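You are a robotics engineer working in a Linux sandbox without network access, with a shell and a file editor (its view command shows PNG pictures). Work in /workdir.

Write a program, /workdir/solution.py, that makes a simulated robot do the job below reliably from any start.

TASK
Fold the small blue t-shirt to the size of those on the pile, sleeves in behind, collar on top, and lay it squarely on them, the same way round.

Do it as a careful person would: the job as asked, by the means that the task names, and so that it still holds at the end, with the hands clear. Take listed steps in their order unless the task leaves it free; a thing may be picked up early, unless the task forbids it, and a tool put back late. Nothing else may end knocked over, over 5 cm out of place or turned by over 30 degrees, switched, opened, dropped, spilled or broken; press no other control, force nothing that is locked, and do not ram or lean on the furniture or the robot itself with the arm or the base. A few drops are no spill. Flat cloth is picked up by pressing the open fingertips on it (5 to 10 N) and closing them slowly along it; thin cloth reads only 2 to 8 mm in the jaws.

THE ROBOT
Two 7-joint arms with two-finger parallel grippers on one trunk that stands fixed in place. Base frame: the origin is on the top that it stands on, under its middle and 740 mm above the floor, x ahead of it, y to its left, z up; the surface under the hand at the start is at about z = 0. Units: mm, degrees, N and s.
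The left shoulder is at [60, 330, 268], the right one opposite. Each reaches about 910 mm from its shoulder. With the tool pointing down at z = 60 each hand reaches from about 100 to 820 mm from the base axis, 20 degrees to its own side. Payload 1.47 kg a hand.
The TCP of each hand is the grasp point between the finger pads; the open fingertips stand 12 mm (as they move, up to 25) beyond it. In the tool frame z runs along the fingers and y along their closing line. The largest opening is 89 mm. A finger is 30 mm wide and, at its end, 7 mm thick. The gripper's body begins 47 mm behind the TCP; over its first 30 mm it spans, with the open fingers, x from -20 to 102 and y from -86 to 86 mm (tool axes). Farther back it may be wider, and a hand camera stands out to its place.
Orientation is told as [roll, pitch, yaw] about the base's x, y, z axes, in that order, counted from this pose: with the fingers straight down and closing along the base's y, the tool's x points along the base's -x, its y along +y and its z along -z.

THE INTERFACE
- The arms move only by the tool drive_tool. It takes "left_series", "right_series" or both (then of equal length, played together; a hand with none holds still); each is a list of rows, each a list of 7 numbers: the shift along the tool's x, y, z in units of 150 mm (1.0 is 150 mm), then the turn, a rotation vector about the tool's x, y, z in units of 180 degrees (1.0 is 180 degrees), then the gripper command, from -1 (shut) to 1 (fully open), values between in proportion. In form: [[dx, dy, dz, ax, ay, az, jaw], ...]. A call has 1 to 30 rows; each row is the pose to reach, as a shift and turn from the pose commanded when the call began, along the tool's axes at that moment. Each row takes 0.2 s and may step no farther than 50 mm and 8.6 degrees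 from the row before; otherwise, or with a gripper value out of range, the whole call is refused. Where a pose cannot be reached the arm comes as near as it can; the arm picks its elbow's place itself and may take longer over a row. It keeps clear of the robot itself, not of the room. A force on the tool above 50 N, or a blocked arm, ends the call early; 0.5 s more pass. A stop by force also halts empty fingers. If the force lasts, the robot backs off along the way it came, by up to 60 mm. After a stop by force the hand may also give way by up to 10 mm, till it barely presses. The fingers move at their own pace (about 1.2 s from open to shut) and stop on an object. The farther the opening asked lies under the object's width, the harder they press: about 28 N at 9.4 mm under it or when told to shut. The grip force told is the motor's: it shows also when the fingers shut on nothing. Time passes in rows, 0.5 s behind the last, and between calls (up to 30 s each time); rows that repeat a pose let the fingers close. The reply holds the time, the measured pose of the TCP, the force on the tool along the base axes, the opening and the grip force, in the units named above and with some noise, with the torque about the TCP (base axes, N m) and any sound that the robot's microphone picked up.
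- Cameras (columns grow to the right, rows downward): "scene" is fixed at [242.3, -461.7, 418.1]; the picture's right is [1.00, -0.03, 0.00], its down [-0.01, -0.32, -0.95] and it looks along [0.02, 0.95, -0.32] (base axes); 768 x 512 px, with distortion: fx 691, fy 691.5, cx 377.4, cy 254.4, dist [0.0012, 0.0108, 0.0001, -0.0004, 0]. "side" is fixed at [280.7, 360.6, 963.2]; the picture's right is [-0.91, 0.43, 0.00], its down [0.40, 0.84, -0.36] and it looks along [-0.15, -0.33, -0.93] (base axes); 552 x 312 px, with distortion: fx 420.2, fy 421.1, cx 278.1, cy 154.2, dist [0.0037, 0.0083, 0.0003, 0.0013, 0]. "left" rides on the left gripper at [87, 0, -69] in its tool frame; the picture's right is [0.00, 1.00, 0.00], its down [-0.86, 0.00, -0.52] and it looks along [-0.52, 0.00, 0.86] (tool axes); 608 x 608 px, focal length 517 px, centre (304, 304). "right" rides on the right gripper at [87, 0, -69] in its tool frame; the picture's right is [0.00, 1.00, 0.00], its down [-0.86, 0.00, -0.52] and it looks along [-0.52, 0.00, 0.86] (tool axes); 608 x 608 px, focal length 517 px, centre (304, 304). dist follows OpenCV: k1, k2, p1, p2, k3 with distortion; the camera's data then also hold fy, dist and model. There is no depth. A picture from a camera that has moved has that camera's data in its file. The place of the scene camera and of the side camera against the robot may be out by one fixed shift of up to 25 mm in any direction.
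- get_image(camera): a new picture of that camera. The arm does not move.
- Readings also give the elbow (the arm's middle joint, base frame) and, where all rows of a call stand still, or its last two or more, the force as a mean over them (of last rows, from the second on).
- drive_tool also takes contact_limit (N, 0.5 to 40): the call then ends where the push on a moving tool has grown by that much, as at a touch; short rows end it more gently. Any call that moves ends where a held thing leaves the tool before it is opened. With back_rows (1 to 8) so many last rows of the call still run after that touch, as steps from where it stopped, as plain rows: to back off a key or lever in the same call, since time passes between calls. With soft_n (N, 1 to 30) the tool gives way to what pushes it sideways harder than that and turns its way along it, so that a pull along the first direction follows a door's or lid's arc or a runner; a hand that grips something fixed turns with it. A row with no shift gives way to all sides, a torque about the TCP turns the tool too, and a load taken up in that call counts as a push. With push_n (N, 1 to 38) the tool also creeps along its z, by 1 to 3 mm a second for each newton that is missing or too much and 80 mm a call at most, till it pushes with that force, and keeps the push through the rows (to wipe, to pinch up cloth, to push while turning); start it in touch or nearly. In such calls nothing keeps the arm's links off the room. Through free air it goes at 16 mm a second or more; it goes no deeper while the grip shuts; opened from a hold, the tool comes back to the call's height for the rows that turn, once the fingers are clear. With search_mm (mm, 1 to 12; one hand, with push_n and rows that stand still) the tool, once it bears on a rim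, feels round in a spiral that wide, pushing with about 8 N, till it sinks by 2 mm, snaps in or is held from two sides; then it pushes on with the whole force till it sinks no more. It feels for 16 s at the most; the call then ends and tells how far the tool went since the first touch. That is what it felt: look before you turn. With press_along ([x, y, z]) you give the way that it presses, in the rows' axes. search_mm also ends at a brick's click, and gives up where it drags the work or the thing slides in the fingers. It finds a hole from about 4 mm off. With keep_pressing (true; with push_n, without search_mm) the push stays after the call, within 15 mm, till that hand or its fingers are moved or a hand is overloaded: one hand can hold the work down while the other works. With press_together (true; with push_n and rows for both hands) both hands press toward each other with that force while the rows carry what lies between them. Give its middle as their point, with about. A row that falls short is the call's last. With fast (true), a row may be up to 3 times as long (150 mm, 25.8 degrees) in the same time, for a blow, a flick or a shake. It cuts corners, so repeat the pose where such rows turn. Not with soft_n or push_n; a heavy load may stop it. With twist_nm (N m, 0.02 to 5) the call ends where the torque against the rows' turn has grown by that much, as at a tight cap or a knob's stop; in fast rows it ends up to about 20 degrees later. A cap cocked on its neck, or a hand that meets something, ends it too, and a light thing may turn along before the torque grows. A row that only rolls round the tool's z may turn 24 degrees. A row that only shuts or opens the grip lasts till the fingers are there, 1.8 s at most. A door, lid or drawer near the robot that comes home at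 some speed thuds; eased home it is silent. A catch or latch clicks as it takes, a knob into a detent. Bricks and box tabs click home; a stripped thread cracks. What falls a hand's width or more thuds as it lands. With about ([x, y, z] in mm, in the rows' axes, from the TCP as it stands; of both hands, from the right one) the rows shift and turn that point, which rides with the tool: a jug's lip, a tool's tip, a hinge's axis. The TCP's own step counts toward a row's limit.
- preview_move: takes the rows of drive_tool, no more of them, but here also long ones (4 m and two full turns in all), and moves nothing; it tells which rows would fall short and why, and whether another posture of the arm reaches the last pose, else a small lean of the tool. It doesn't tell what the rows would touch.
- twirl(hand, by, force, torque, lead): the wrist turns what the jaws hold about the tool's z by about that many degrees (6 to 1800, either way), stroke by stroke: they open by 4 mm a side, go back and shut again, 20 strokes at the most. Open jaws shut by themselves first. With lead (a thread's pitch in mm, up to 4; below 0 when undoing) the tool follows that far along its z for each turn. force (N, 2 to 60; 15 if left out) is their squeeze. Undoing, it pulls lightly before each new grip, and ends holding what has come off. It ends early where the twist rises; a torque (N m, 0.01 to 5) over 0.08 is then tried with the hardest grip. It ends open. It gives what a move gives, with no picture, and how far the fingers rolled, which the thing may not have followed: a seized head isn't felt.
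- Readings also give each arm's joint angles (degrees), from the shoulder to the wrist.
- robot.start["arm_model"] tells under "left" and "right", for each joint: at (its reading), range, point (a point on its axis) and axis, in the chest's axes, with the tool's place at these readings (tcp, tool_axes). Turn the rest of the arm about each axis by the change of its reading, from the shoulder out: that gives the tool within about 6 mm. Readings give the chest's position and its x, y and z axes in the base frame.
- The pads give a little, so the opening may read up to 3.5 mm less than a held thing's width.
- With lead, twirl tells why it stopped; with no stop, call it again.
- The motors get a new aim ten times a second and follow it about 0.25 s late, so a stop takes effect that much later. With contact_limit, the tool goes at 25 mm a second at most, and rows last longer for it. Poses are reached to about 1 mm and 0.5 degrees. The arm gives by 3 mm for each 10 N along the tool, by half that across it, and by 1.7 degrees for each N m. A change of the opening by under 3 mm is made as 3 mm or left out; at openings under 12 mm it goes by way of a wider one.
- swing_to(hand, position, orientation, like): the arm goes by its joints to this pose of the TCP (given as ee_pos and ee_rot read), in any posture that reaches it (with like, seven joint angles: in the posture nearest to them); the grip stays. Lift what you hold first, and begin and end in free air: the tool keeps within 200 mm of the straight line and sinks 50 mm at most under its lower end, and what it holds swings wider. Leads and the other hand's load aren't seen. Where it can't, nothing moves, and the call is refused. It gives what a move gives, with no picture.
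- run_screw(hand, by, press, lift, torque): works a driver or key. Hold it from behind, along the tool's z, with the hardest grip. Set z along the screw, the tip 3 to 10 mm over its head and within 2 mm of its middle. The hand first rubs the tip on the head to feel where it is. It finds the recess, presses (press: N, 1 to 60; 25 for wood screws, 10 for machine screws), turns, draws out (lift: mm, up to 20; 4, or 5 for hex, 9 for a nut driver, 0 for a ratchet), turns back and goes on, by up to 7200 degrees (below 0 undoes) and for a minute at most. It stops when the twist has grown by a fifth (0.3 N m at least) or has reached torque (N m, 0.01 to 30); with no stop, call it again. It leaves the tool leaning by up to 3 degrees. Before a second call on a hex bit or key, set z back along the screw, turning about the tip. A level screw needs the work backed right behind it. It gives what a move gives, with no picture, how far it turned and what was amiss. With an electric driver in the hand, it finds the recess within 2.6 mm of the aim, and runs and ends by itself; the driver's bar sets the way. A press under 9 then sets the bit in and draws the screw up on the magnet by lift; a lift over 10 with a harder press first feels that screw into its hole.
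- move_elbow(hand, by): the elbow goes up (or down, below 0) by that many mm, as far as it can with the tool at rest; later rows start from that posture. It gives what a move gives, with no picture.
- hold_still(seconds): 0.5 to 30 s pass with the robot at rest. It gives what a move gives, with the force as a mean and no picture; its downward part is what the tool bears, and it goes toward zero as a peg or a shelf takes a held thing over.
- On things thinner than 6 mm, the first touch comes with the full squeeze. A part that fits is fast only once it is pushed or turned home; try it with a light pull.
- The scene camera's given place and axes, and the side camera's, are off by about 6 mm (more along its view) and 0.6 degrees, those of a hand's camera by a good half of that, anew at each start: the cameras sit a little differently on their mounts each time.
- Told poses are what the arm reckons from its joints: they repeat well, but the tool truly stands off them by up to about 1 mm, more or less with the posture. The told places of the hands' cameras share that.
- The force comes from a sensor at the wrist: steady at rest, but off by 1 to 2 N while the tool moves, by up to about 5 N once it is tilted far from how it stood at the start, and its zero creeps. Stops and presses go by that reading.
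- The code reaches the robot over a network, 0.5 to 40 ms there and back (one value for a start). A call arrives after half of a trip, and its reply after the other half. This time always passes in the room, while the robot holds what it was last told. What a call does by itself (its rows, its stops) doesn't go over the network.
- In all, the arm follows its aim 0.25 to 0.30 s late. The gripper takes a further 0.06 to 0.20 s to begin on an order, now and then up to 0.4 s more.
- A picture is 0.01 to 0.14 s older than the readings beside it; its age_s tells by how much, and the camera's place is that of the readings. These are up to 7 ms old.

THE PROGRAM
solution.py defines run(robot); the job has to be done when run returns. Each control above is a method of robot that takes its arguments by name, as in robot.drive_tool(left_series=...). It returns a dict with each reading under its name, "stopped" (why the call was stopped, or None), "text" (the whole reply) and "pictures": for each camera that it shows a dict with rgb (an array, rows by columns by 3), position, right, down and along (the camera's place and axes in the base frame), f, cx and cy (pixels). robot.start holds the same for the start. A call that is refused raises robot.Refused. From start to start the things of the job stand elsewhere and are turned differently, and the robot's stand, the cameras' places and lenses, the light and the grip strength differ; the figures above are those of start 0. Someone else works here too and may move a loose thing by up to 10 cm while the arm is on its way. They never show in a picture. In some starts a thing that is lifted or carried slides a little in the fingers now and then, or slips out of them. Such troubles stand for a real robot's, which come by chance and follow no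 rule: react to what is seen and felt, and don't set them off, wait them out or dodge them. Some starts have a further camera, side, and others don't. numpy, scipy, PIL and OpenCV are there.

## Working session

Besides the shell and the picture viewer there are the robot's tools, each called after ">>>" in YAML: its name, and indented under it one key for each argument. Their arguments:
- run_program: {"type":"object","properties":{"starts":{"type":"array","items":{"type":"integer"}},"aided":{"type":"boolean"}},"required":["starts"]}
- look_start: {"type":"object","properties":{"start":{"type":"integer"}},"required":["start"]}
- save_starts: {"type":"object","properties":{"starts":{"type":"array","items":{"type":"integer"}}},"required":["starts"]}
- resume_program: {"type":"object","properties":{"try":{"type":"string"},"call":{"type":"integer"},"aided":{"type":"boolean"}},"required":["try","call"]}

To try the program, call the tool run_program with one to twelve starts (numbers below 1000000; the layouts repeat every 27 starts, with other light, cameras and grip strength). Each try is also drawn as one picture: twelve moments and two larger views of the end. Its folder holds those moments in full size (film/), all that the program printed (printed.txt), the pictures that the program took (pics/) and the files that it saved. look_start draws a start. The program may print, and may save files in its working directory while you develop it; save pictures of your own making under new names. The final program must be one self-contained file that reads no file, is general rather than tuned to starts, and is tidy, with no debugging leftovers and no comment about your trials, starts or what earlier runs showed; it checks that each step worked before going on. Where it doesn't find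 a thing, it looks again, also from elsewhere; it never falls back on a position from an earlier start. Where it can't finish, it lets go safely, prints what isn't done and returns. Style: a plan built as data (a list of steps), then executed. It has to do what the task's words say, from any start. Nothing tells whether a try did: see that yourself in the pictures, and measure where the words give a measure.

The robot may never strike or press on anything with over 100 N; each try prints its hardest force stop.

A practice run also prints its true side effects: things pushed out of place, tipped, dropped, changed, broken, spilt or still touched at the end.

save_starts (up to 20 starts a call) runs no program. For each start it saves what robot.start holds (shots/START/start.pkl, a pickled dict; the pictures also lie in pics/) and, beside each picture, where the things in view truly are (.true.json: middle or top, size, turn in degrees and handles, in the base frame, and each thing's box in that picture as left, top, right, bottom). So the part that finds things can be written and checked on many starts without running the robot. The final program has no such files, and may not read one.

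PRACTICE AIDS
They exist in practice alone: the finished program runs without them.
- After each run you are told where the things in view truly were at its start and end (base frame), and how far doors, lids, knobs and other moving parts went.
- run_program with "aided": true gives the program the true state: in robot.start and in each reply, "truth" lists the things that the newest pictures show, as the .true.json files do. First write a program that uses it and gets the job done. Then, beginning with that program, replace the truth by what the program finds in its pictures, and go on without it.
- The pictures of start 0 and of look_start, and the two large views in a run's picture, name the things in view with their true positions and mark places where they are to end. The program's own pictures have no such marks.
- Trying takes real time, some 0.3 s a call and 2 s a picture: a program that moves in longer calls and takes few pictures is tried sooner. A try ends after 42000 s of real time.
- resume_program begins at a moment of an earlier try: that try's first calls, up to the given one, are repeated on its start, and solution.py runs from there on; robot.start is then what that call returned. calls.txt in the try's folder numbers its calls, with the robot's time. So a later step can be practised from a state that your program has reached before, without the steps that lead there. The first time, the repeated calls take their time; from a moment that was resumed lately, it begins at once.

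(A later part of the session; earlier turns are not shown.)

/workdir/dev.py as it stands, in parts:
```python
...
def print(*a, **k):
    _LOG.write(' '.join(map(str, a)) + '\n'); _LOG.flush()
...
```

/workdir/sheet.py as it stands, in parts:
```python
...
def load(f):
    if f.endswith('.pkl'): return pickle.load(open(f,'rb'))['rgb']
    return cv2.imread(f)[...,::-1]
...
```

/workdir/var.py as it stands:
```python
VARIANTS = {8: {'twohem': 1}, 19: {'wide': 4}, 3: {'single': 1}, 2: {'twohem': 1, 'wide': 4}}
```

View /workdir/tmp/s.png

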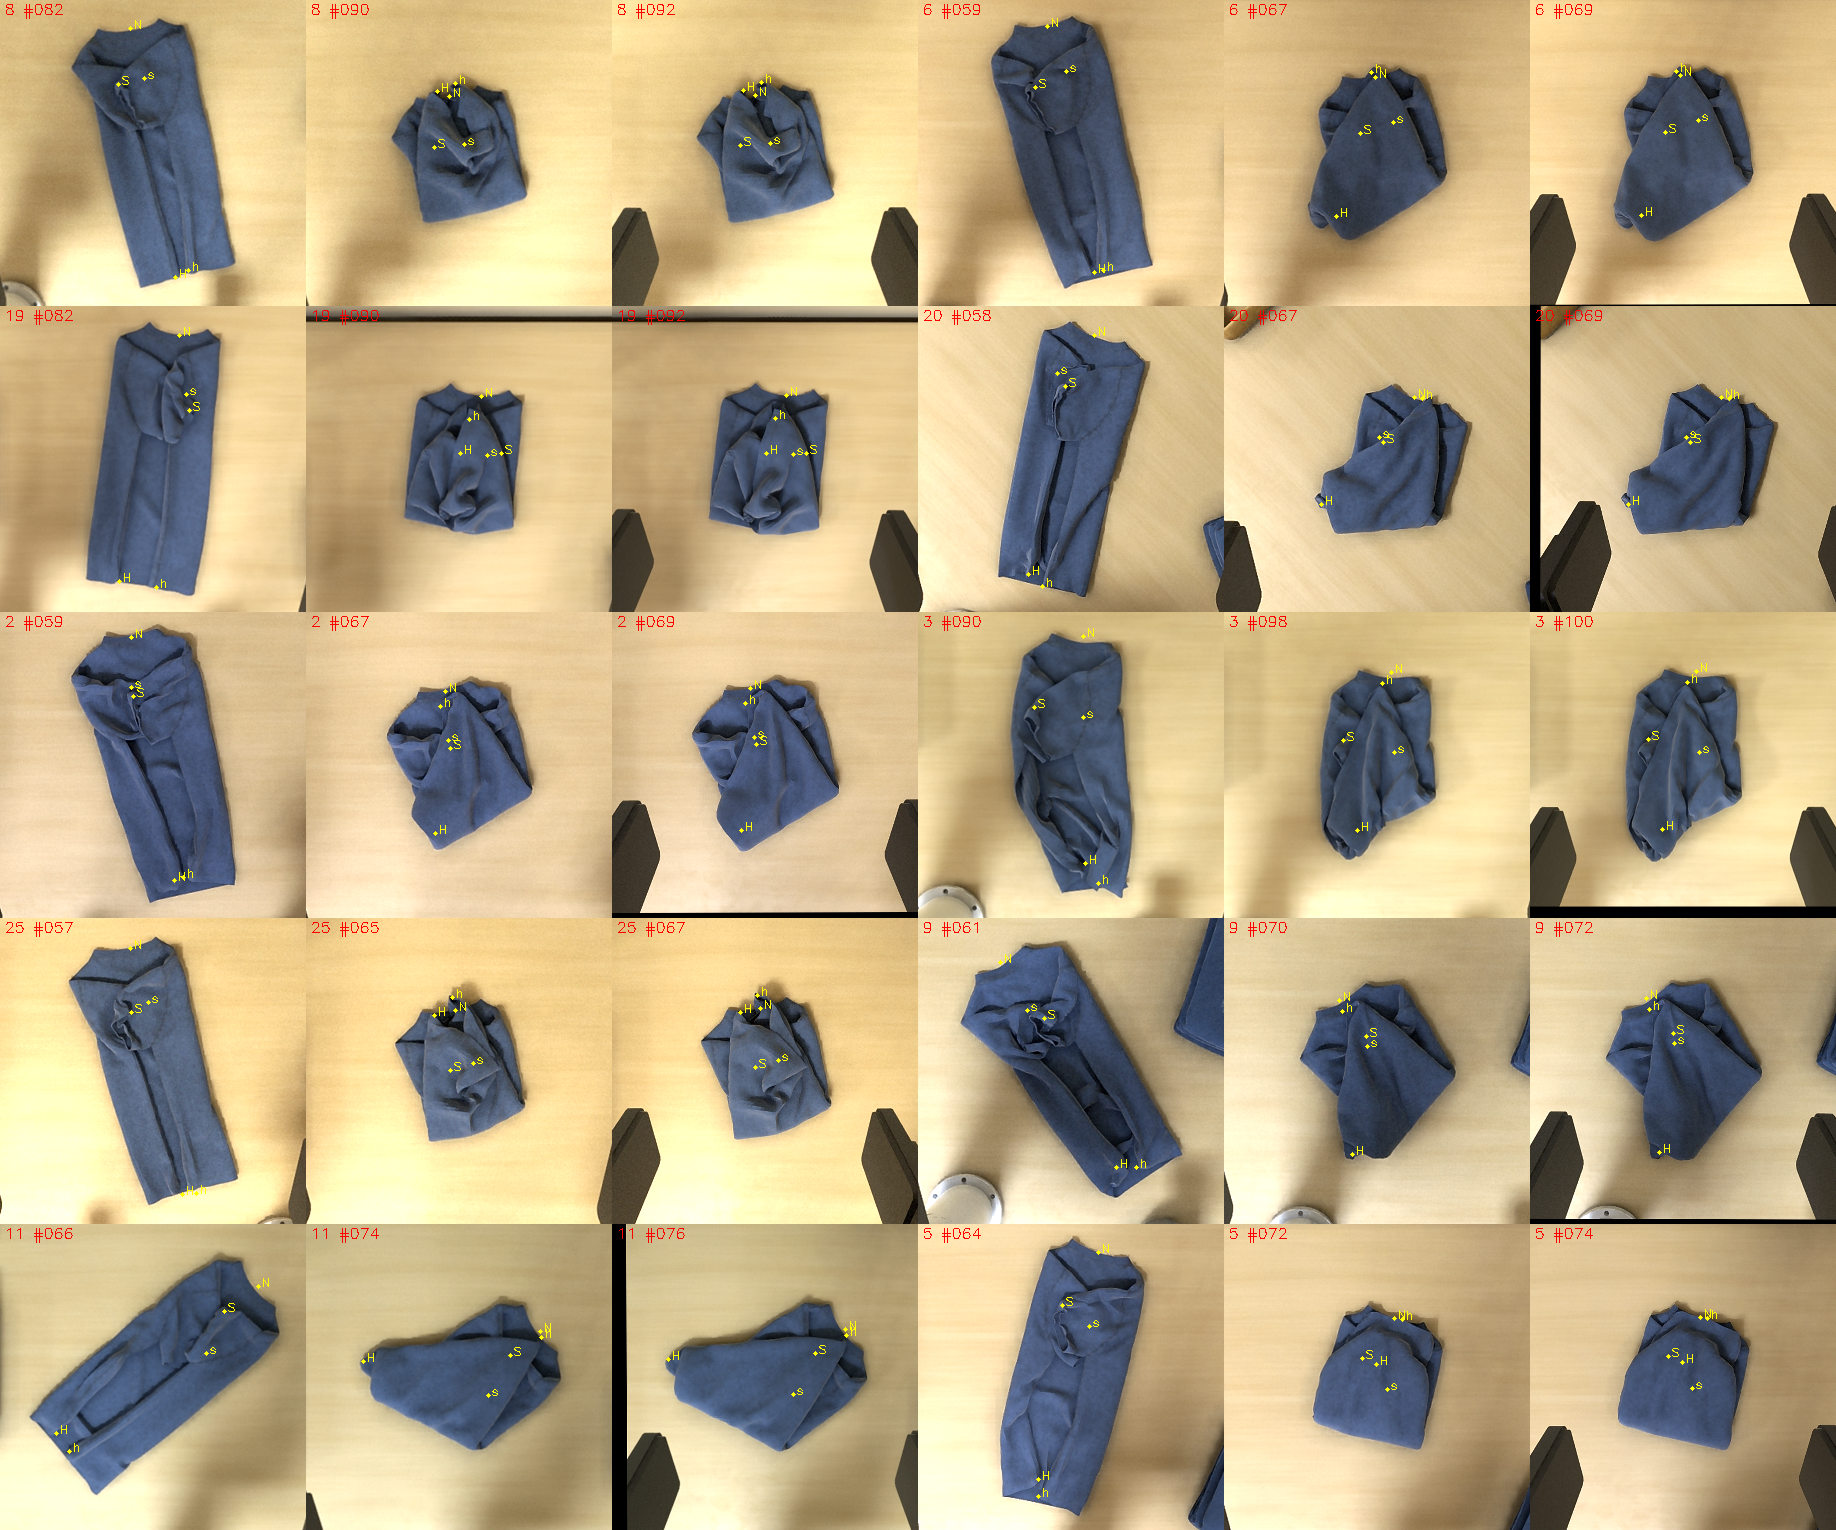

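```bash
cd /workdir; for s in 0 15; do n=$(grep -n "STOP.*blocked" runs/017_start$s/log.txt | head -1 | cut -d: -f1); sed -n "$((n-11)),$((n+6))p" runs/017_start$s/log.txt | grep -v "^FRAME" | cut -c1-270 | sed 's/T \[.* q /q /'; echo; done; n=$(grep -n "STOP.*blocked" runs/016_start12/log.txt | head -1 | cut -d: -f1); sed -n "$((n-4)),$((n+2))p" runs/016_start12/log.txt | cut -c1-270 | sed 's/T \[.* q /q /'; cat kin.py | head -60; python - <<'E'
import pickle
s=pickle.load(open('/workdir/shots/0/start.pkl','rb')); m=s['arm_model']['left']
print(m if not isinstance(m,dict) else {k:v for k,v in m.items()})
E
```

```text
SIDE -1 crease 90 cuff [203. 108.] corner [153. 441.]
FIT 22 0.0 {'left': [[466, 35, 24, 2, 0, 0, 0], [460, 248, 40, 2, 0, 0, 30]], 'right': [[151, 76, 24, 2, 0, 0, 0], [147, 216, 42, 2, 0, 13, 30]]}
#50 [2235s t=126.0] travel n=6 l:[465 35 131.3] [-0 -1 -178] F[-0.3, 0.2, 0.2] o42.1 g0.0 r:[152 74 132.7] [1 -0 -178] F[0.0, 0.1, 0.0] o42.1 g0.0
      q [14 14 24 117 -7 50 43] [-9 -20 84 135 27 51 55]
#51 [2247s t=127.2] pinch n=3 l:[465 34 32.8] [-0 -0 -178] F[-0.1, 0.3, 0.4] o42.1 g0.3 r:[152 75 34.1] [0 -0 -178] F[0.1, -0.1, -0.1] o42.1 g0.1
      q [16 25 20 121 -14 37 48] [-38 -26 118 138 40 37 46]
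#52 [2323s t=129.6] pinch n=5 l:[466 34 29.3] [-0 0 -178] F[-0.4, 1.4, 5.4] o2.7 g28.3 r:[153 76 27.1] [0 -0 -178] F[0.1, 1.3, 5.7] o2.4 g27.6
      q [17 26 19 121 -15 36 48] [-40 -27 120 138 42 36 45]
#53 [2393s t=132.2] put_down n=10 l:[459 212 38.5] [0 -1 -178] F[-0.3, 0.0, 0.8] o2.7 g27.8 r:[148 184 35.7] [0 -0 -179] F[0.2, -0.2, 0.1] o2.4 g27.1
      q [-0 11 16 140 -6 30 22] [-51 -41 127 113 44 49 50]
#54 [2453s t=134.6] release n=6 l:[461 249 99.1] [0 0 -178] F[1.2, -0.1, 2.2] o29.7 g0.1 r:[148 216 100.6] [-13 0 -179] F[1.8, -0.8, 0.9] o30.5 g0.0
    STOP stopped in row 6 (left hand): the arm was blocked (arm near the other arm); the commanded pose is now the measured one
      q [-4 0 16 140 0 39 13] [-46 -32 123 118 47 39 46]
SETBACK Could not fold the other side and its sleeve in: stopped in row 6 (left hand): the arm was blocked (arm near the other arm); the commanded pose is now the measured one.

#55 [2457s t=135.5] let_go n=3 l:[460 249 108.6] [0 -0 -178] F[-0.1, 0.6, 1.5] o37.5 g0.1 r:[148 215 110.7] [-13 0 -179] F[0.6, -0.5, 0.8] o38.3 g0.0
    STOP stopped in row 2 (left hand): the arm was blocked (arm near the other arm); the commanded pose is now the measured one
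      q [-4 -1 15 140 1 41 12] [-44 -31 121 118 46 40 47]

#24 [981s t=71.7] pinch n=5 l:[417 48 26.4] [0 -0 13] F[0.3, 1.1, 5.4] o2.9 g27.5 r:[163 -10 27.0] [0 0 -167] F[-0.7, -1.0, 6.6] o3.2 g28.1
      q [23 19 15 132 -10 30 -121] [-20 -14 98 155 32 27 36]
#25 [1063s t=74.4] lay_out n=11 l:[431 116 483.7] [0 0 31] F[-0.4, -0.2, -0.4] o2.9 g28.1 r:[210 -21 486.1] [-0 -0 -149] F[-0.1, 0.0, -0.4] o3.2 g28.1
      q [16 -1 14 75 0 106 -119] [12 -24 34 91 14 109 18]
#26 [1106s t=76.1] draw_taut n=4 l:[444 123 484.4] [0 0 32] F[-1.6, -0.9, -0.3] o2.9 g27.3 r:[195 -30 486.3] [-0 0 -149] F[1.5, 1.2, -0.3] o3.2 g27.6
    STOP stopped in row 4 (left hand): the force on the tool changed by as much as was asked; the commanded pose now lies on the row's line, as far along as th
      q [15 1 13 73 -0 107 -120] [13 -27 33 93 15 109 17]
LAY 0 284 15.0
#27 [1273s t=81.6] put_down n=21 l:[325 313 37.2] [13 3 32] F[-1.0, -0.5, 0.9] o2.9 g27.7 r:[77 168 32.9] [0 -0 -148] F[0.7, 0.2, 0.5] o3.2 g27.9
      q [16 -8 -8 161 -15 38 -128] [51 29 38 121 -28 39 76]
#28 [1328s t=84.2] release n=8 l:[306 345 111.4] [12 3 32] F[0.0, 0.3, -1.2] o29.4 g0.1 r:[66 191 116.7] [-26 -6 -147] F[-1.2, -0.1, -1.2] o30.1 g0.1
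    STOP stopped in row 8 (left hand): the arm was blocked (arm near the other arm); the commanded pose is now the measured one
      q [15 -28 -13 162 -17 56 -133] [15 29 69 132 -13 22 58]
SETBACK Could not spread the shirt out face down: stopped in row 8 (left hand): the arm was blocked (arm near the other arm); the commanded pose is now the measured one.

#29 [1332s t=85.8] let_go n=2 l:[306 345 199.6] [12 3 32] F[0.0, 0.1, 0.3] o41.9 g0.0 r:[66 192 199.3] [-26 -6 -148] F[-1.2, 0.3, -0.6] o41.9 g0.0
      q [38 -42 -30 151 -25 80 -124] [-1 25 88 128 -7 34 57]
#30 [1341s t=88.7] park n=7 l:[310 330 478.8] [-0 0 180] F[0.1, 0.3, 0.4] o89.0 g0.0 r:[309 -330 479.4] [-0 -0 180] F[-0.1, 0.0, -0.4] o89.0 g0.0

#89 pic stack scene
#90 [3660s t=178.9] put_down n=13 l:[200 -312 110.2] [30 8 106] F[1.0, -0.3, 0.4] o2.7 g28.0 r:[222 -447 107.7] [-2 -10 105] F[0.5, -0.5, -0.2] o3.9 g27.7
      q [49 44 28 84 15 52 -16] [-42 -43 -1 172 8 58 28]
#91 [3751s t=181.3] release n=7 l:[173 -320 136.1] [54 13 111] F[1.3, -1.2, 3.6] o29.7 g0.1 r:[188 -457 126.4] [-2 -10 104] F[0.2, -0.4, -0.9] o30.0 g0.1
    STOP stopped in row 7 (left hand): the arm was blocked (arm near the other arm); the commanded pose is now the measured one
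    NOTE left hand out of reach, approached as far as the arm can: row 6 (row 6: the arm would meet the other arm; short by 6.0 mm and 0.0 degrees)
      q [35 50 42 88 32 50 -32] [-48 -51 -5 173 3 66 24]
class Kin:
    def __init__(s, model, chest):
        s.at = np.array(model['at'], float); s.lim = np.array(model['range'], float)
        s.pt = np.array(model['point'], float) + chest
        s.ax = np.array(model['axis'], float); s.ax /= np.linalg.norm(s.ax, axis=1)[:, None]
        s.tcp = np.array(model['tcp'], float) + chest
        s.R = np.array(model['tool_axes'], float).T
        s.K = np.array([[[0, -a[2], a[1]], [a[2], 0, -a[0]], [-a[1], a[0], 0]] for a in s.ax]); s.K2 = s.K @ s.K
    def fk(s, q):
        a = np.radians(q - s.at)
        Rs = np.eye(3) + np.sin(a)[:, None, None] * s.K + (1 - np.cos(a))[:, None, None] * s.K2
        R = np.eye(3); t = np.zeros(3); pts = np.empty((7, 3)); axs = np.empty((7, 3))
        for i in range(7):
            pts[i] = R @ s.pt[i] + t; axs[i] = R @ s.ax[i]
            R = R @ Rs[i]; t = pts[i] - R @ s.pt[i]
        return R @ s.tcp + t, R @ s.R, pts, axs
    def ik(s, p, R, q, n=40, rest=0.0):
        q = np.array(q, float)
        for _ in range(n):
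            p0, Rc, pts, axs = s.fk(q)
            e = np.r_[p - p0, 250 * cv2.Rodrigues(R @ Rc.T)[0].ravel()]
            err = np.linalg.norm(e)
            if err < 0.3 and not rest: break
            J = np.vstack([np.cross(axs, p0 - pts).T, 250 * axs.T])
            Ji = J.T @ np.linalg.inv(J @ J.T + 200 * np.eye(6))
            dq = Ji @ e
            if rest:
                u = (q - s.lim.mean(1)) / (s.lim[:, 1] - s.lim[:, 0]) * 2
                d = -rest * (u ** 5 + np.array([0, 0, 1, 0, 0, 0, 0]) * u)
                dq += d - Ji @ (J @ d)
            dq *= min(1, 0.35 / (np.abs(dq).max() + 1e-9))
            q = np.clip(q + np.degrees(dq), s.lim[:, 0] + 2, s.lim[:, 1] - 2)
        return q, err
def side_ori(heading, tilt, flip=False):
    """fingers tilted from straight down toward heading; camera under the hand, or above with flip"""
    return ori(0, -tilt, heading) @ (np.diag([-1.0, -1, 1]) if flip else np.eye(3))
{'at': [-38.78, -23.28, 6.24, 119.19, 2.51, 84.04, 146.66], 'range': [[-175.0, 175.0], [-116.0, 118.0], [-175.0, 175.0], [-3.0, 181.0], [-175.0, 175.0], [-95.0, 178.0], [-175.0, 175.0]], 'point': [[60.0, 330.0, 0.0], [60.0, 330.0, 0.0], [-30.3, 257.5, 269.2], [10.7, 283.0, 289.8], [304.0, 471.7, 330.9], [304.0, 471.7, 330.9], [367.4, 513.4, 233.8]], 'axis': [[0.0, 0.0, -1.0], [-0.6264, 0.7795, 0.0], [0.3081, 0.2476, -0.9186], [-0.5448, 0.8375, 0.043], [-0.8311, -0.5461, 0.1049], [-0.5492, 0.8357, -0.0006], [0.0006, 0.0011, 1.0]], 'slides': [False, False, False, False, False, False, False], 'tcp': [367.3, 513.2, 84.0], 'tool_axes': [[-1.0, 0.0005, 0.0006], [0.0005, 1.0, -0.0011], [-0.0006, -0.0011, -1.0]]}
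```

```bash
cd /workdir; rm -f tmp/s.png; python stg.py 017 1 7 0.6 8 19 9 11; grep -hE "draw_taut|^LAY" runs/017_start{8,19,9,11,25}/log.txt | sed 's/\[[0-9]*s t=[0-9.]*\]//; s/\] \[[^]]*\] F/] F/g' | cut -c1-170
```

```text
LAYOUT 8 {'twohem': 1}
#16  draw_taut n=9 l:[405 232 484.4] F[0.6, -1.0, -0.3] o4.3 g27.9 r:[451 -31 486.4] F[0.2, 1.0, -0.6] o5.9 g20.0
LAY 0 260 10.124666168016347
#27  draw_taut n=4 l:[406 231 483.6] F[0.4, -1.5, -0.2] o3.2 g27.5 r:[452 -30 485.8] F[-0.2, 1.7, -0.4] o3.5 g28.6
LAY 0 258 9.974594929140608
#38  draw_taut n=6 l:[303 223 433.6] F[0.8, -1.5, -0.4] o3.5 g27.9 r:[363 -62 433.8] F[-0.3, 1.6, -0.7] o4.1 g8.4
LAY 0 284 25.0
#48  draw_taut n=3 l:[407 241 484.6] F[0.4, -1.5, -0.4] o3.2 g28.3 r:[455 -42 488.7] F[-0.1, 1.6, -0.1] o1.9 g28.1
LAY 0 281 11.25
#59  draw_taut n=6 l:[302 228 433.7] F[0.4, -1.7, -0.3] o2.7 g27.7 r:[364 -62 434.4] F[-0.4, 1.7, -0.3] o2.7 g27.6
LAY 0 288 25.0
LAYOUT 19 {'wide': 4}
#16  draw_taut n=9 l:[470 206 486.0] F[-0.1, -1.0, -0.6] o3.8 g27.2 r:[418 -64 485.4] F[0.3, 0.8, -0.2] o6.7 g22.5
LAY 0 267 11.234268480857338
#27  draw_taut n=6 l:[465 197 484.6] F[-0.1, -1.2, -0.3] o3.2 g27.9 r:[422 -55 485.3] F[0.4, 1.3, -0.4] o3.5 g27.6
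LAY 0 248 11.013608152482192
#39  draw_taut n=7 l:[369 235 434.1] F[-0.4, -1.8, -0.2] o3.2 g27.9 r:[319 -63 433.7] F[0.5, 1.7, -0.3] o3.2 g27.8
LAY 0 294 25.0
#50  draw_taut n=3 l:[471 211 483.5] F[-0.2, -1.2, -0.5] o1.9 g27.6 r:[421 -76 484.6] F[0.2, 1.4, -0.4] o2.9 g27.6
LAY 0 283 11.5
LAYOUT 9 {}
#16  draw_taut n=9 l:[282 299 484.8] F[0.7, -1.1, 0.0] o4.0 g27.5 r:[425 58 484.4] F[-0.5, 1.1, 0.1] o6.8 g15.2
LAY 0 270 9.325451386377381
#29  draw_taut n=5 l:[290 286 485.6] F[0.7, -1.1, -0.5] o2.8 g27.6 r:[416 72 485.3] F[-0.2, 0.7, -0.1] o3.6 g27.8
LAY 0 240 6.953277335352368
LAYOUT 11 {}
#16  draw_taut n=9 l:[618 384 487.8] F[-1.1, -1.2, 0.0] o3.9 g25.3 r:[412 179 486.4] F[1.1, 0.8, -0.6] o6.4 g23.1
LAY 0 270 7.75
#26  draw_taut n=4 l:[611 376 486.8] F[-1.4, -1.4, 0.3] o3.1 g28.2 r:[420 189 487.7] F[1.6, 1.5, -0.8] o3.9 g27.9
LAY 0 247 6.205586399169533
LAYOUT 25 {}
#16  draw_taut n=9 l:[408 27 485.6] F[0.7, -2.2, -0.5] o4.0 g20.9 r:[471 -242 484.7] F[-0.2, 1.1, -0.3] o4.4 g20.9
LAY 0 268 11.5
#27  draw_taut n=4 l:[413 27 484.5] F[0.1, -1.9, -0.1] o2.8 g20.6 r:[468 -245 485.5] F[-0.4, 1.5, -0.1] o3.6 g20.5
LAY 0 269 11.5
```

View /workdir/tmp/s.png

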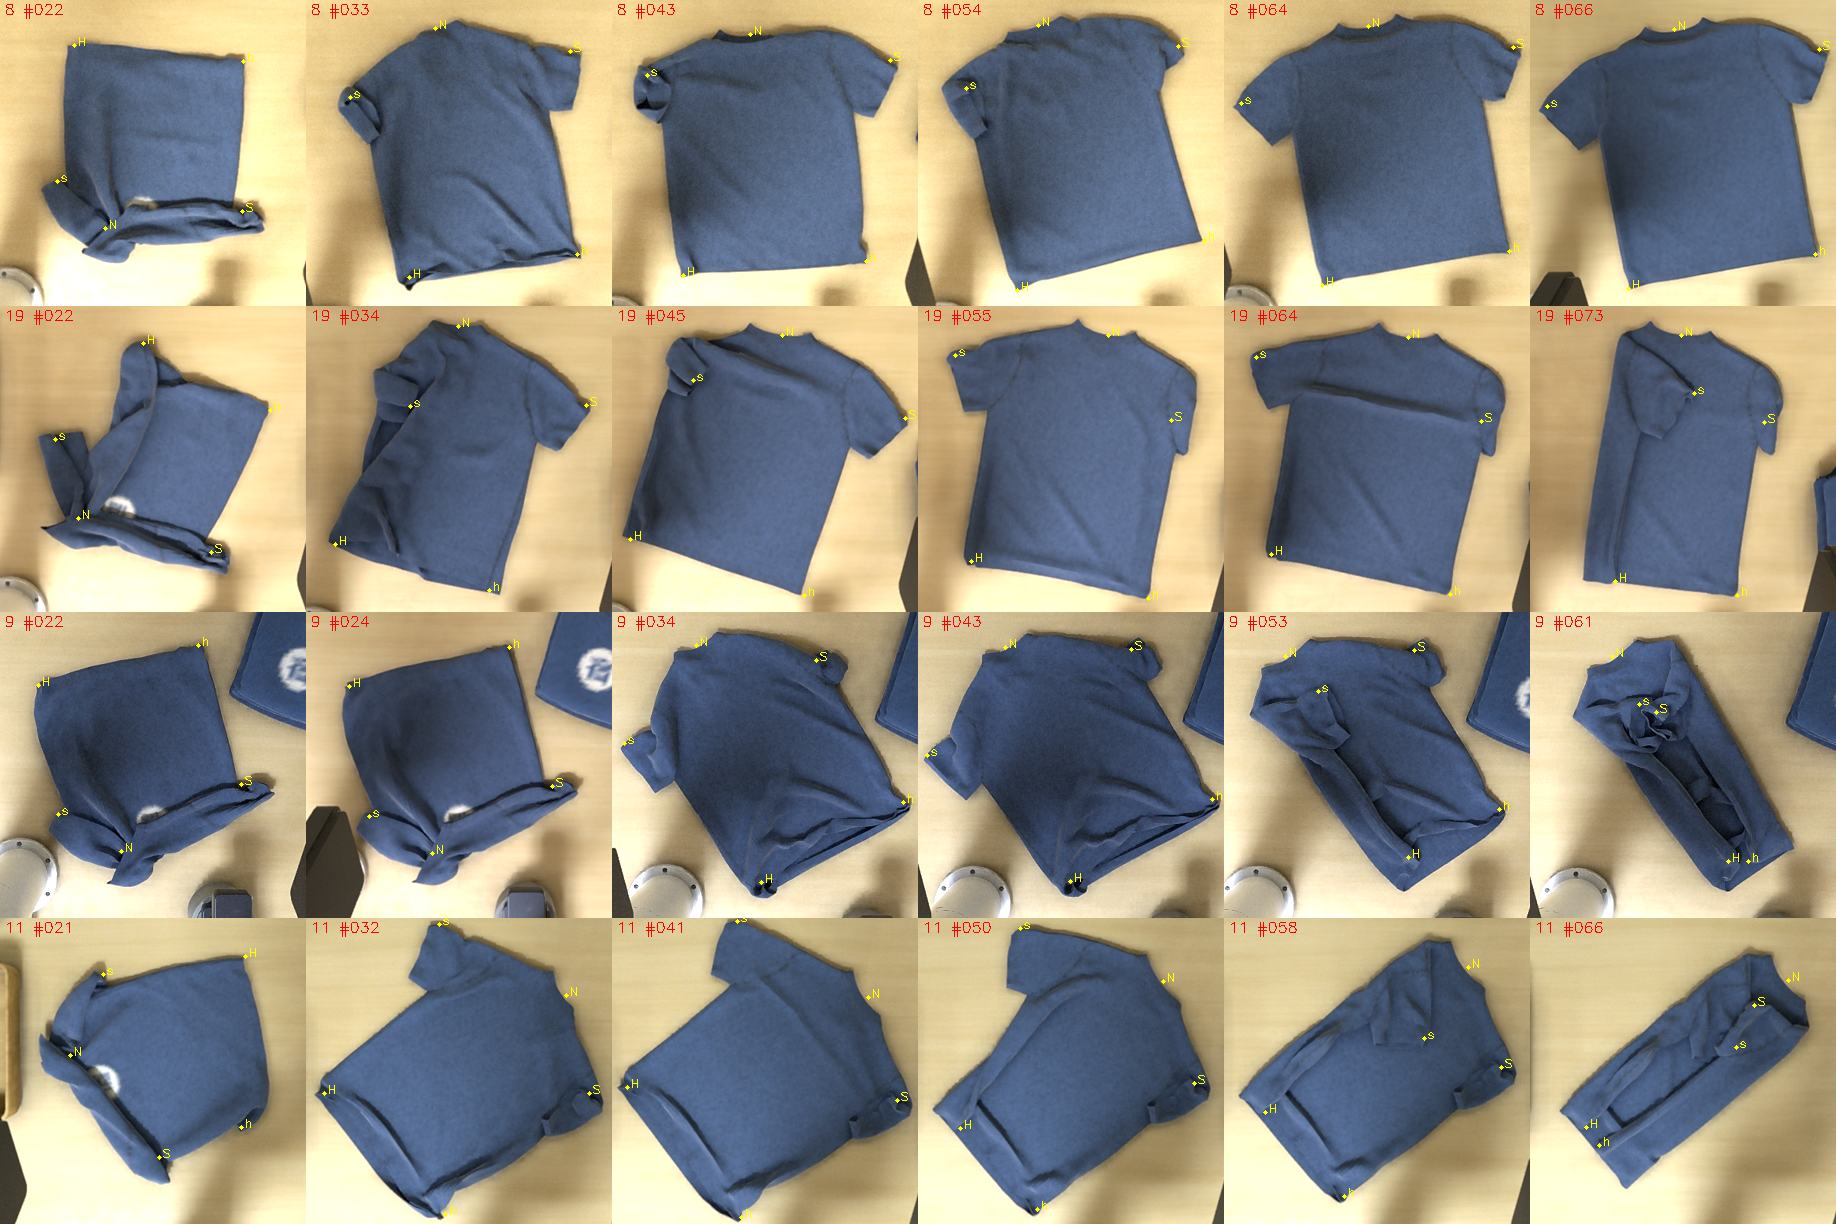

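```bash
cd /workdir; ls; wc -l base.py top.py plan.py folds.py job.py var.py; cat mk.sh; ls runs | tail -5
```

```text
air.py
base.py
dev.py
e1.py
e2.py
e3.py
e4.py
e5.py
e6.py
e7.py
ex.py
fake.py
fin.py
folds.py
job.py
kin.py
lib0.py
mk.sh
mv.py
old
old2
old3
old4
old5
pics
plan.py
runs
sheet.py
shots
sm.py
solution.py
start0
stg.py
sub.py
summ.py
tmp
top.py
tv.py
var.py
vis0.py
  243 base.py
  123 top.py
  197 plan.py
  275 folds.py
  524 job.py
    1 var.py
 1363 total
#!/bin/bash
cat "$@" dev.py > solution.py
017_start3
017_start5
017_start6
017_start8
017_start9
```

```bash
cd /workdir; cat base.py
```

```text
import re
from itertools import combinations, permutations, product

import cv2
import numpy as np
from scipy import ndimage
from scipy.optimize import least_squares
from scipy.spatial import cKDTree
from scipy.spatial.transform import Rotation

HANDS = ("left", "right")
SIDE = {"left": 1, "right": -1}
OTHER = {"left": "right", "right": "left"}
TOOL_DOWN = np.diag([-1.0, 1.0, -1.0])
CAMERA_IN_TOOL = np.array([87.0, 0.0, -69.0])
CAMERA_SLANT = 31.1
OPEN = 89.0
BASES = {"left": np.array([60.0, 330.0, 268.0]), "right": np.array([60.0, -330.0, 268.0])}


def norm(v):
    return np.linalg.norm(v, axis=-1)


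def unit(v):
    return v / np.maximum(norm(v)[..., None], 1e-9)


def heading(v):
    v = np.asarray(v, float)
    return np.degrees(np.arctan2(v[..., 1], v[..., 0]))


def toward(angle):
    return np.stack([np.cos(np.radians(angle)), np.sin(np.radians(angle))], -1)


def wrap(angle):
    return (angle + 180.0) % 360.0 - 180.0


def turned(v, angle):
    c, s = toward(angle)
    return np.asarray(v, float) @ np.array([[c, s], [-s, c]])


def tip_length(opening):
    """How far the fingertips stand beyond the TCP."""
    return np.sqrt(55.0 ** 2 - (opening / 2 - 9) ** 2) - 30.0


# A pose is [x, y, z, spin, lean x, lean y, opening]: spin is the heading of the hand's camera
# side, lean the angle from straight down times the way that the fingers point.

def pose(xy, z, spin, lean=(0, 0), opening=0.0):
    return np.array([xy[0], xy[1], z, spin, lean[0], lean[1], opening], float)


def changed(p, xy=None, z=None, spin=None, lean=None, opening=None):
    p = p.copy()
    for where, value in ((slice(0, 2), xy), (2, z), (3, spin), (slice(4, 6), lean), (6, opening)):
        if value is not None:
            p[where] = value
    return p


def axes_of(poses):
    """The tool's axes as columns, for one pose or an array of them."""
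    flat = np.radians(np.reshape(poses, (-1, 7)))
    zero = np.zeros(len(flat))
    turn = Rotation.from_rotvec(np.c_[flat[:, 5], -flat[:, 4], zero]) * Rotation.from_rotvec(np.c_[zero, zero, flat[:, 3] + np.pi])
    return (turn.as_matrix() @ TOOL_DOWN).reshape(np.shape(poses)[:-1] + (3, 3))


def bearing(hand, xy):
    return heading(np.asarray(xy)[..., :2] - BASES[hand][:2])


def eye(position, spin, pitch):
    """Pose that puts the camera at position, looking pitch degrees from straight down, over the fingers."""
    p = pose((0, 0), 0, spin, toward(spin) * (CAMERA_SLANT - pitch), OPEN)
    p[:3] = np.asarray(position, float) - axes_of(p) @ CAMERA_IN_TOOL
    return p


PARKED = {hand: pose((310, 330 * SIDE[hand]), 480, 0, opening=OPEN) for hand in HANDS}
PARKED_JOINTS = [0, -34, 0, 105, 0, 110, 0]


class Setback(Exception):
    """A step did not work out; the shirt has to be spread out anew."""


class Miss(Exception):
    """The hands did not get to the cloth or caught none; the step can be tried again."""


class Arms:
    """Moves the hands through poses and keeps what was last commanded."""

    def __init__(self, robot):
        self.robot = robot
        self.reply = robot.start
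        self.at = {}
        for hand in HANDS:
            opening = self.opening(hand)
            self.at[hand] = pose((0, 0), 0, 0, opening=0.0 if opening < 12 else opening)
            self.adopt(hand)

    def opening(self, hand):
        return self.reply[hand + "_opening"]

    def force(self, hand):
        return np.array(self.reply[hand + "_ft_force"])

    def position(self, hand):
        return np.array(self.reply[hand + "_ee_pos"], float)

    def adopt(self, hand):
        """Takes the measured pose as the commanded one."""
        turn = Rotation.from_euler("xyz", self.reply[hand + "_ee_rot"], degrees=True).as_matrix()
        z = (turn @ TOOL_DOWN)[:, 2]
        lean = unit(z[:2]) * np.degrees(np.arccos(np.clip(-z[2], -1, 1)))
        upright = cv2.Rodrigues(np.radians([-lean[1], lean[0], 0.0]))[0] @ turn
        place = self.position(hand)
        if self.force(hand)[2] > 3:
            place[2] -= 0.3 * self.force(hand)[2]
        wound = bearing(hand, place) + SIDE[hand] * self.reply[hand + "_joint angles"][6]
        spin = wound + wrap(heading(upright[:, 0]) + 180 - wound)
        self.at[hand] = pose(place, place[2], spin, lean, self.at[hand][6])

    def rows(self, paths, step, turn):
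        """Cuts the paths, which pass their way points together, into rows."""
        last = {h: self.at[h] for h in paths}
        rows = {h: [] for h in paths}
        for k in range(max(map(len, paths.values()))):
            goal = {h: path[min(k, len(path) - 1)] for h, path in paths.items()}
            count = 1
            for h in paths:
                d = goal[h] - last[h]
                angle = np.hypot(d[3], np.linalg.norm(d[4:6]))
                while True:
                    count = max(count, int(np.ceil(max(np.linalg.norm(d[:3]) / step, angle / turn) - 1e-6)))
                    frames = axes_of(np.linspace(last[h], goal[h], count + 1))
                    cosine = min(np.trace(a.T @ b) for a, b in zip(frames, frames[1:])) / 2 - 0.5
                    if cosine > np.cos(np.radians(turn + 0.2)):
                        break
                    count += 1
            for h in paths:
                rows[h] += [last[h] + (goal[h] - last[h]) * i / count for i in range(1, count + 1)]
            last = goal
        return rows

    def series(self, rows, winding=False):
        """Poses as the rows of one call; winding counts their turns on past a half turn."""
        series = {}
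        for hand, poses in rows.items():
            poses, frame = np.array(poses), axes_of(self.at[hand])
            turns = Rotation.from_matrix(frame.T @ axes_of(poses)).as_rotvec() / np.pi
            for i in range(1, len(turns) if winding else 0):
                turns[i] = min((turns[i], turns[i] - 2 * unit(turns[i])), key=lambda turn: norm(turn - turns[i - 1]))
            jaws = np.clip(2 * poses[:, 6] / OPEN - 1, -1, 1)
            series[hand + "_series"] = np.c_[(poses[:, :3] - self.at[hand][:3]) @ frame / 150, turns, jaws].tolist()
        return series

    def shortfall(self, paths):
        """By how many mm and degrees the robot expects to fall short of the paths."""
        rows = {h: poses[:30] for h, poses in self.rows(paths, 600.0, 70.0).items()}
        try:
            text = self.robot.preview_move(**self.series(rows, winding=True))["text"]
        except self.robot.Refused as e:
            print('PREVIEW refused', e)
            return 0.0
        if "fall short" in text: print('PREVIEW', text[:200].replace('\n', ' / '))
        figures = re.findall(r"short by ([\d.]+) mm and ([\d.]+) degrees", text)
        return max([float(mm) + float(degrees) for mm, degrees in figures], default=50.0 * ("fall short" in text))

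    def go(self, paths, step=48.0, turn=8.2, **options):
        """Plays the paths (hand: pose or list of poses); returns why it stopped early, or None."""
        rows = self.rows({h: p if isinstance(p, list) else [p] for h, p in paths.items()}, step, turn)
        for first in range(0, len(next(iter(rows.values()))), 30):
            part = {hand: poses[first:first + 30] for hand, poses in rows.items()}
            self.reply = self.robot.drive_tool(**self.series(part), **options)
            stopped = self.reply["stopped"]
            for hand, poses in part.items():
                self.at[hand] = poses[-1].copy()
                short = f"{hand} hand out of reach" in self.reply["text"]
                if stopped or short or "push_n" in options or norm(self.at[hand][:3] - self.position(hand)) > 8:
                    self.adopt(hand)
            if stopped:
                return stopped
        return None

    def parked(self, hand):
        return norm(self.position(hand) - PARKED[hand][:3]) < 15

    def straighten(self, hand):
        """Swings an arm into its parked posture if it has got stuck on the way or holds its elbow out of line."""
        joints = self.reply[hand + "_joint angles"]
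        if self.parked(hand) and abs(self.reply[hand + "_elbow"][1] - BASES[hand][1]) < 45 and joints[5] > 0:
            return
        try:
            self.reply = self.robot.swing_to(hand=hand, position=PARKED[hand][:3].tolist(), orientation=[0, 0, 180], like=PARKED_JOINTS)
        except self.robot.Refused as e:
            print('SWING refused', e)
            return
        self.adopt(hand)

    def picture(self, camera):
        return self.robot.get_image(camera=camera)["pictures"][camera]


def project(picture, points):
    d = np.asarray(points, float) - picture["position"]
    depth = np.maximum(d @ picture["along"], 1e-3)
    return np.stack([picture["cx"] + picture["f"] * (d @ picture["right"]) / depth,
                     picture["cy"] + picture["f"] * (d @ picture["down"]) / depth], -1)


def on_plane(picture, pixels, z):
    pixels = np.asarray(pixels, float)
    rays = (picture["along"] + (pixels[..., :1] - picture["cx"]) / picture["f"] * picture["right"]
            + (pixels[..., 1:] - picture["cy"]) / picture["f"] * picture["down"])
    return (picture["position"] + rays * (z - picture["position"][2]) / rays[..., 2:])[..., :2]


def finger_shade():
    mask = np.zeros((608, 608), np.uint8)
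    left = np.array([[0, 445], [30, 383], [92, 383], [128, 495], [92, 608], [0, 608]])
    cv2.fillPoly(mask, [left, np.array([[608, 445], [572, 383], [490, 383], [457, 490], [495, 608], [608, 608]])], 1)
    return mask.astype(bool)


FINGERS = finger_shade()


def disc(radius):
    return cv2.getStructuringElement(cv2.MORPH_ELLIPSE, (2 * radius + 1, 2 * radius + 1))


def blueness(rgb, blur):
    smooth = cv2.GaussianBlur(rgb.astype(np.float32), (0, 0), blur)
    return (smooth[..., 2] - smooth[..., 0]) / (smooth[..., 2] + smooth[..., 0] + 12), smooth.max(2)
```

```bash
cd /workdir; cat top.py
```

```text
# The table is mapped in square cells; rows run along x and columns along y.

CELL = 2.0
GRID_ORIGIN = np.array([-100.0, -900.0])
GRID_SHAPE = (500, 900)


def cells(xy):
    """Map pixels (column, row) of places on the table."""
    return ((np.asarray(xy, float) - GRID_ORIGIN) / CELL)[..., ::-1]


def places(pixels):
    return np.asarray(pixels, float)[..., ::-1] * CELL + GRID_ORIGIN


GRID = places(np.dstack(np.indices(GRID_SHAPE)[::-1]))


def sample(grid, xy):
    where = np.moveaxis(cells(xy)[..., ::-1], -1, 0)
    return ndimage.map_coordinates(grid, where.reshape(2, -1), order=1, mode="nearest").reshape(where.shape[1:])


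def filled(polygon):
    mask = np.zeros(GRID_SHAPE, np.uint8)
    cv2.fillPoly(mask, [np.round(cells(polygon) * 8).astype(np.int32)], 1, shift=3)
    return mask.astype(bool)


def depth_in(mask):
    """Distance to the mask's edge, below zero outside of it."""
    inside, outside = (cv2.distanceTransform(m.astype(np.uint8), cv2.DIST_L2, 5) for m in (mask, ~mask))
    return np.where(mask, inside - 0.5, 0.5 - outside) * CELL


def patches(mask, least):
    """The connected parts of at least that area, largest first."""
    labels, _ = ndimage.label(mask)
    areas = np.bincount(labels.ravel())[1:] * CELL ** 2
    return [labels == i + 1 for i in np.argsort(-areas) if areas[i] >= least]


class View:
    """A picture as a map of the plane at height z."""

    def __init__(self, picture, z):
        self.picture = picture
        self.eye = np.asarray(picture["position"], float)
        uv = np.clip(project(picture, np.dstack([GRID, np.full(GRID_SHAPE, z)])), -50, 700).astype(np.float32)
        clear = cv2.erode((~FINGERS).astype(np.uint8), disc(2), borderValue=0)
        self.rgb = cv2.remap(picture["rgb"], uv, None, cv2.INTER_LINEAR, borderMode=cv2.BORDER_REPLICATE)
        self.seen = cv2.remap(clear, uv, None, cv2.INTER_NEAREST).astype(bool)
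        blue, self.bright = blueness(self.rgb, 0.6)
        wood = blue[self.seen & (blue < -0.08)]
        self.blue = blue - (np.median(wood) if len(wood) else -0.25)
        self.cloth = self.find_cloth()

    def find_cloth(self):
        bluish = (self.blue > 0.25) & (self.bright > 8) & self.seen
        labels, count = ndimage.label(cv2.morphologyEx(bluish.astype(np.uint8), cv2.MORPH_OPEN, disc(1)))
        index = np.arange(count + 1)
        dyed = ndimage.sum(self.blue > 0.37, labels, index) > np.maximum(150, 0.4 * np.bincount(labels.ravel()))
        dyed[0] = False
        return ndimage.binary_fill_holes(dyed[labels])

    def logo(self, patch):
        """Where the pale print shows on a patch of cloth."""
        inner = depth_in(patch) > 5
        if not inner.any():
            return inner
        pale = (self.bright > 1.3 * np.median(self.bright[patch])) & (self.blue < 0.7 * np.median(self.blue[patch]))
        return cv2.morphologyEx((inner & pale).astype(np.uint8), cv2.MORPH_OPEN, disc(1)).astype(bool)

    def whole(self, patch):
        return not (cv2.dilate(patch.astype(np.uint8), disc(2)).astype(bool) & ~self.seen).any()

    def edges(self):
        shade = np.log(cv2.GaussianBlur(self.rgb.astype(np.float32), (0, 0), 1.3) + 10)
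        slope = np.hypot(*np.gradient(shade, axis=(0, 1))).max(2)
        return slope > 0.06


def outline(mask, spacing=3.0):
    """Evenly spaced points round the largest patch, counter-clockwise."""
    contours = cv2.findContours(mask.astype(np.uint8), cv2.RETR_EXTERNAL, cv2.CHAIN_APPROX_NONE)[0]
    contour = places(max(contours, key=cv2.contourArea)[:, 0])
    return resample(ndimage.gaussian_filter1d(contour, 1.0, axis=0, mode="wrap"), spacing)


def resample(polygon, spacing):
    if cv2.contourArea(polygon.astype(np.float32), oriented=True) < 0:
        polygon = polygon[::-1]
    ring = np.vstack([polygon, polygon[:1]])
    run = np.r_[0, np.cumsum(np.linalg.norm(np.diff(ring, axis=0), axis=1))]
    at = np.linspace(0, run[-1], int(run[-1] / spacing), endpoint=False)
    return np.stack([np.interp(at, run, ring[:, 0]), np.interp(at, run, ring[:, 1])], 1)


def tips(ring, arm=11, widest=135):
    """The outline's outward corners, sharpest first: (place, inward direction, angle)."""
    a, b = np.roll(ring, arm, 0) - ring, np.roll(ring, -arm, 0) - ring
    angle = np.degrees(np.arctan2(b[:, 0] * a[:, 1] - b[:, 1] * a[:, 0], (a * b).sum(1))) % 360
    sharp = (angle == ndimage.minimum_filter1d(angle, 2 * arm - 3, mode="wrap")) & (angle < widest)
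    found = [(ring[i], unit(unit(a[i]) + unit(b[i])), angle[i]) for i in np.flatnonzero(sharp)]
    return sorted(found, key=lambda tip: tip[2])


def merged(views, layers):
    """Takes each cell from the view that sees it most squarely."""
    distance = [np.where(v.seen, np.linalg.norm(GRID - v.eye[:2], axis=2), 1e6) for v in views]
    return np.choose(np.argmin(distance, axis=0), layers) & (np.min(distance, axis=0) < 1e6)


def bare_top(views, cloth):
    """The table top that lies open round the cloth, and under it."""
    blocked = merged(views, [v.edges() for v in views]) | ~np.any([v.seen for v in views], axis=0)
    blocked &= depth_in(np.any([v.cloth for v in views], axis=0)) < -35
    wide = depth_in(~blocked) > 30
    labels, _ = ndimage.label(wide)
    return depth_in(labels == np.bincount(labels[cloth & wide]).argmax()) > -30
```

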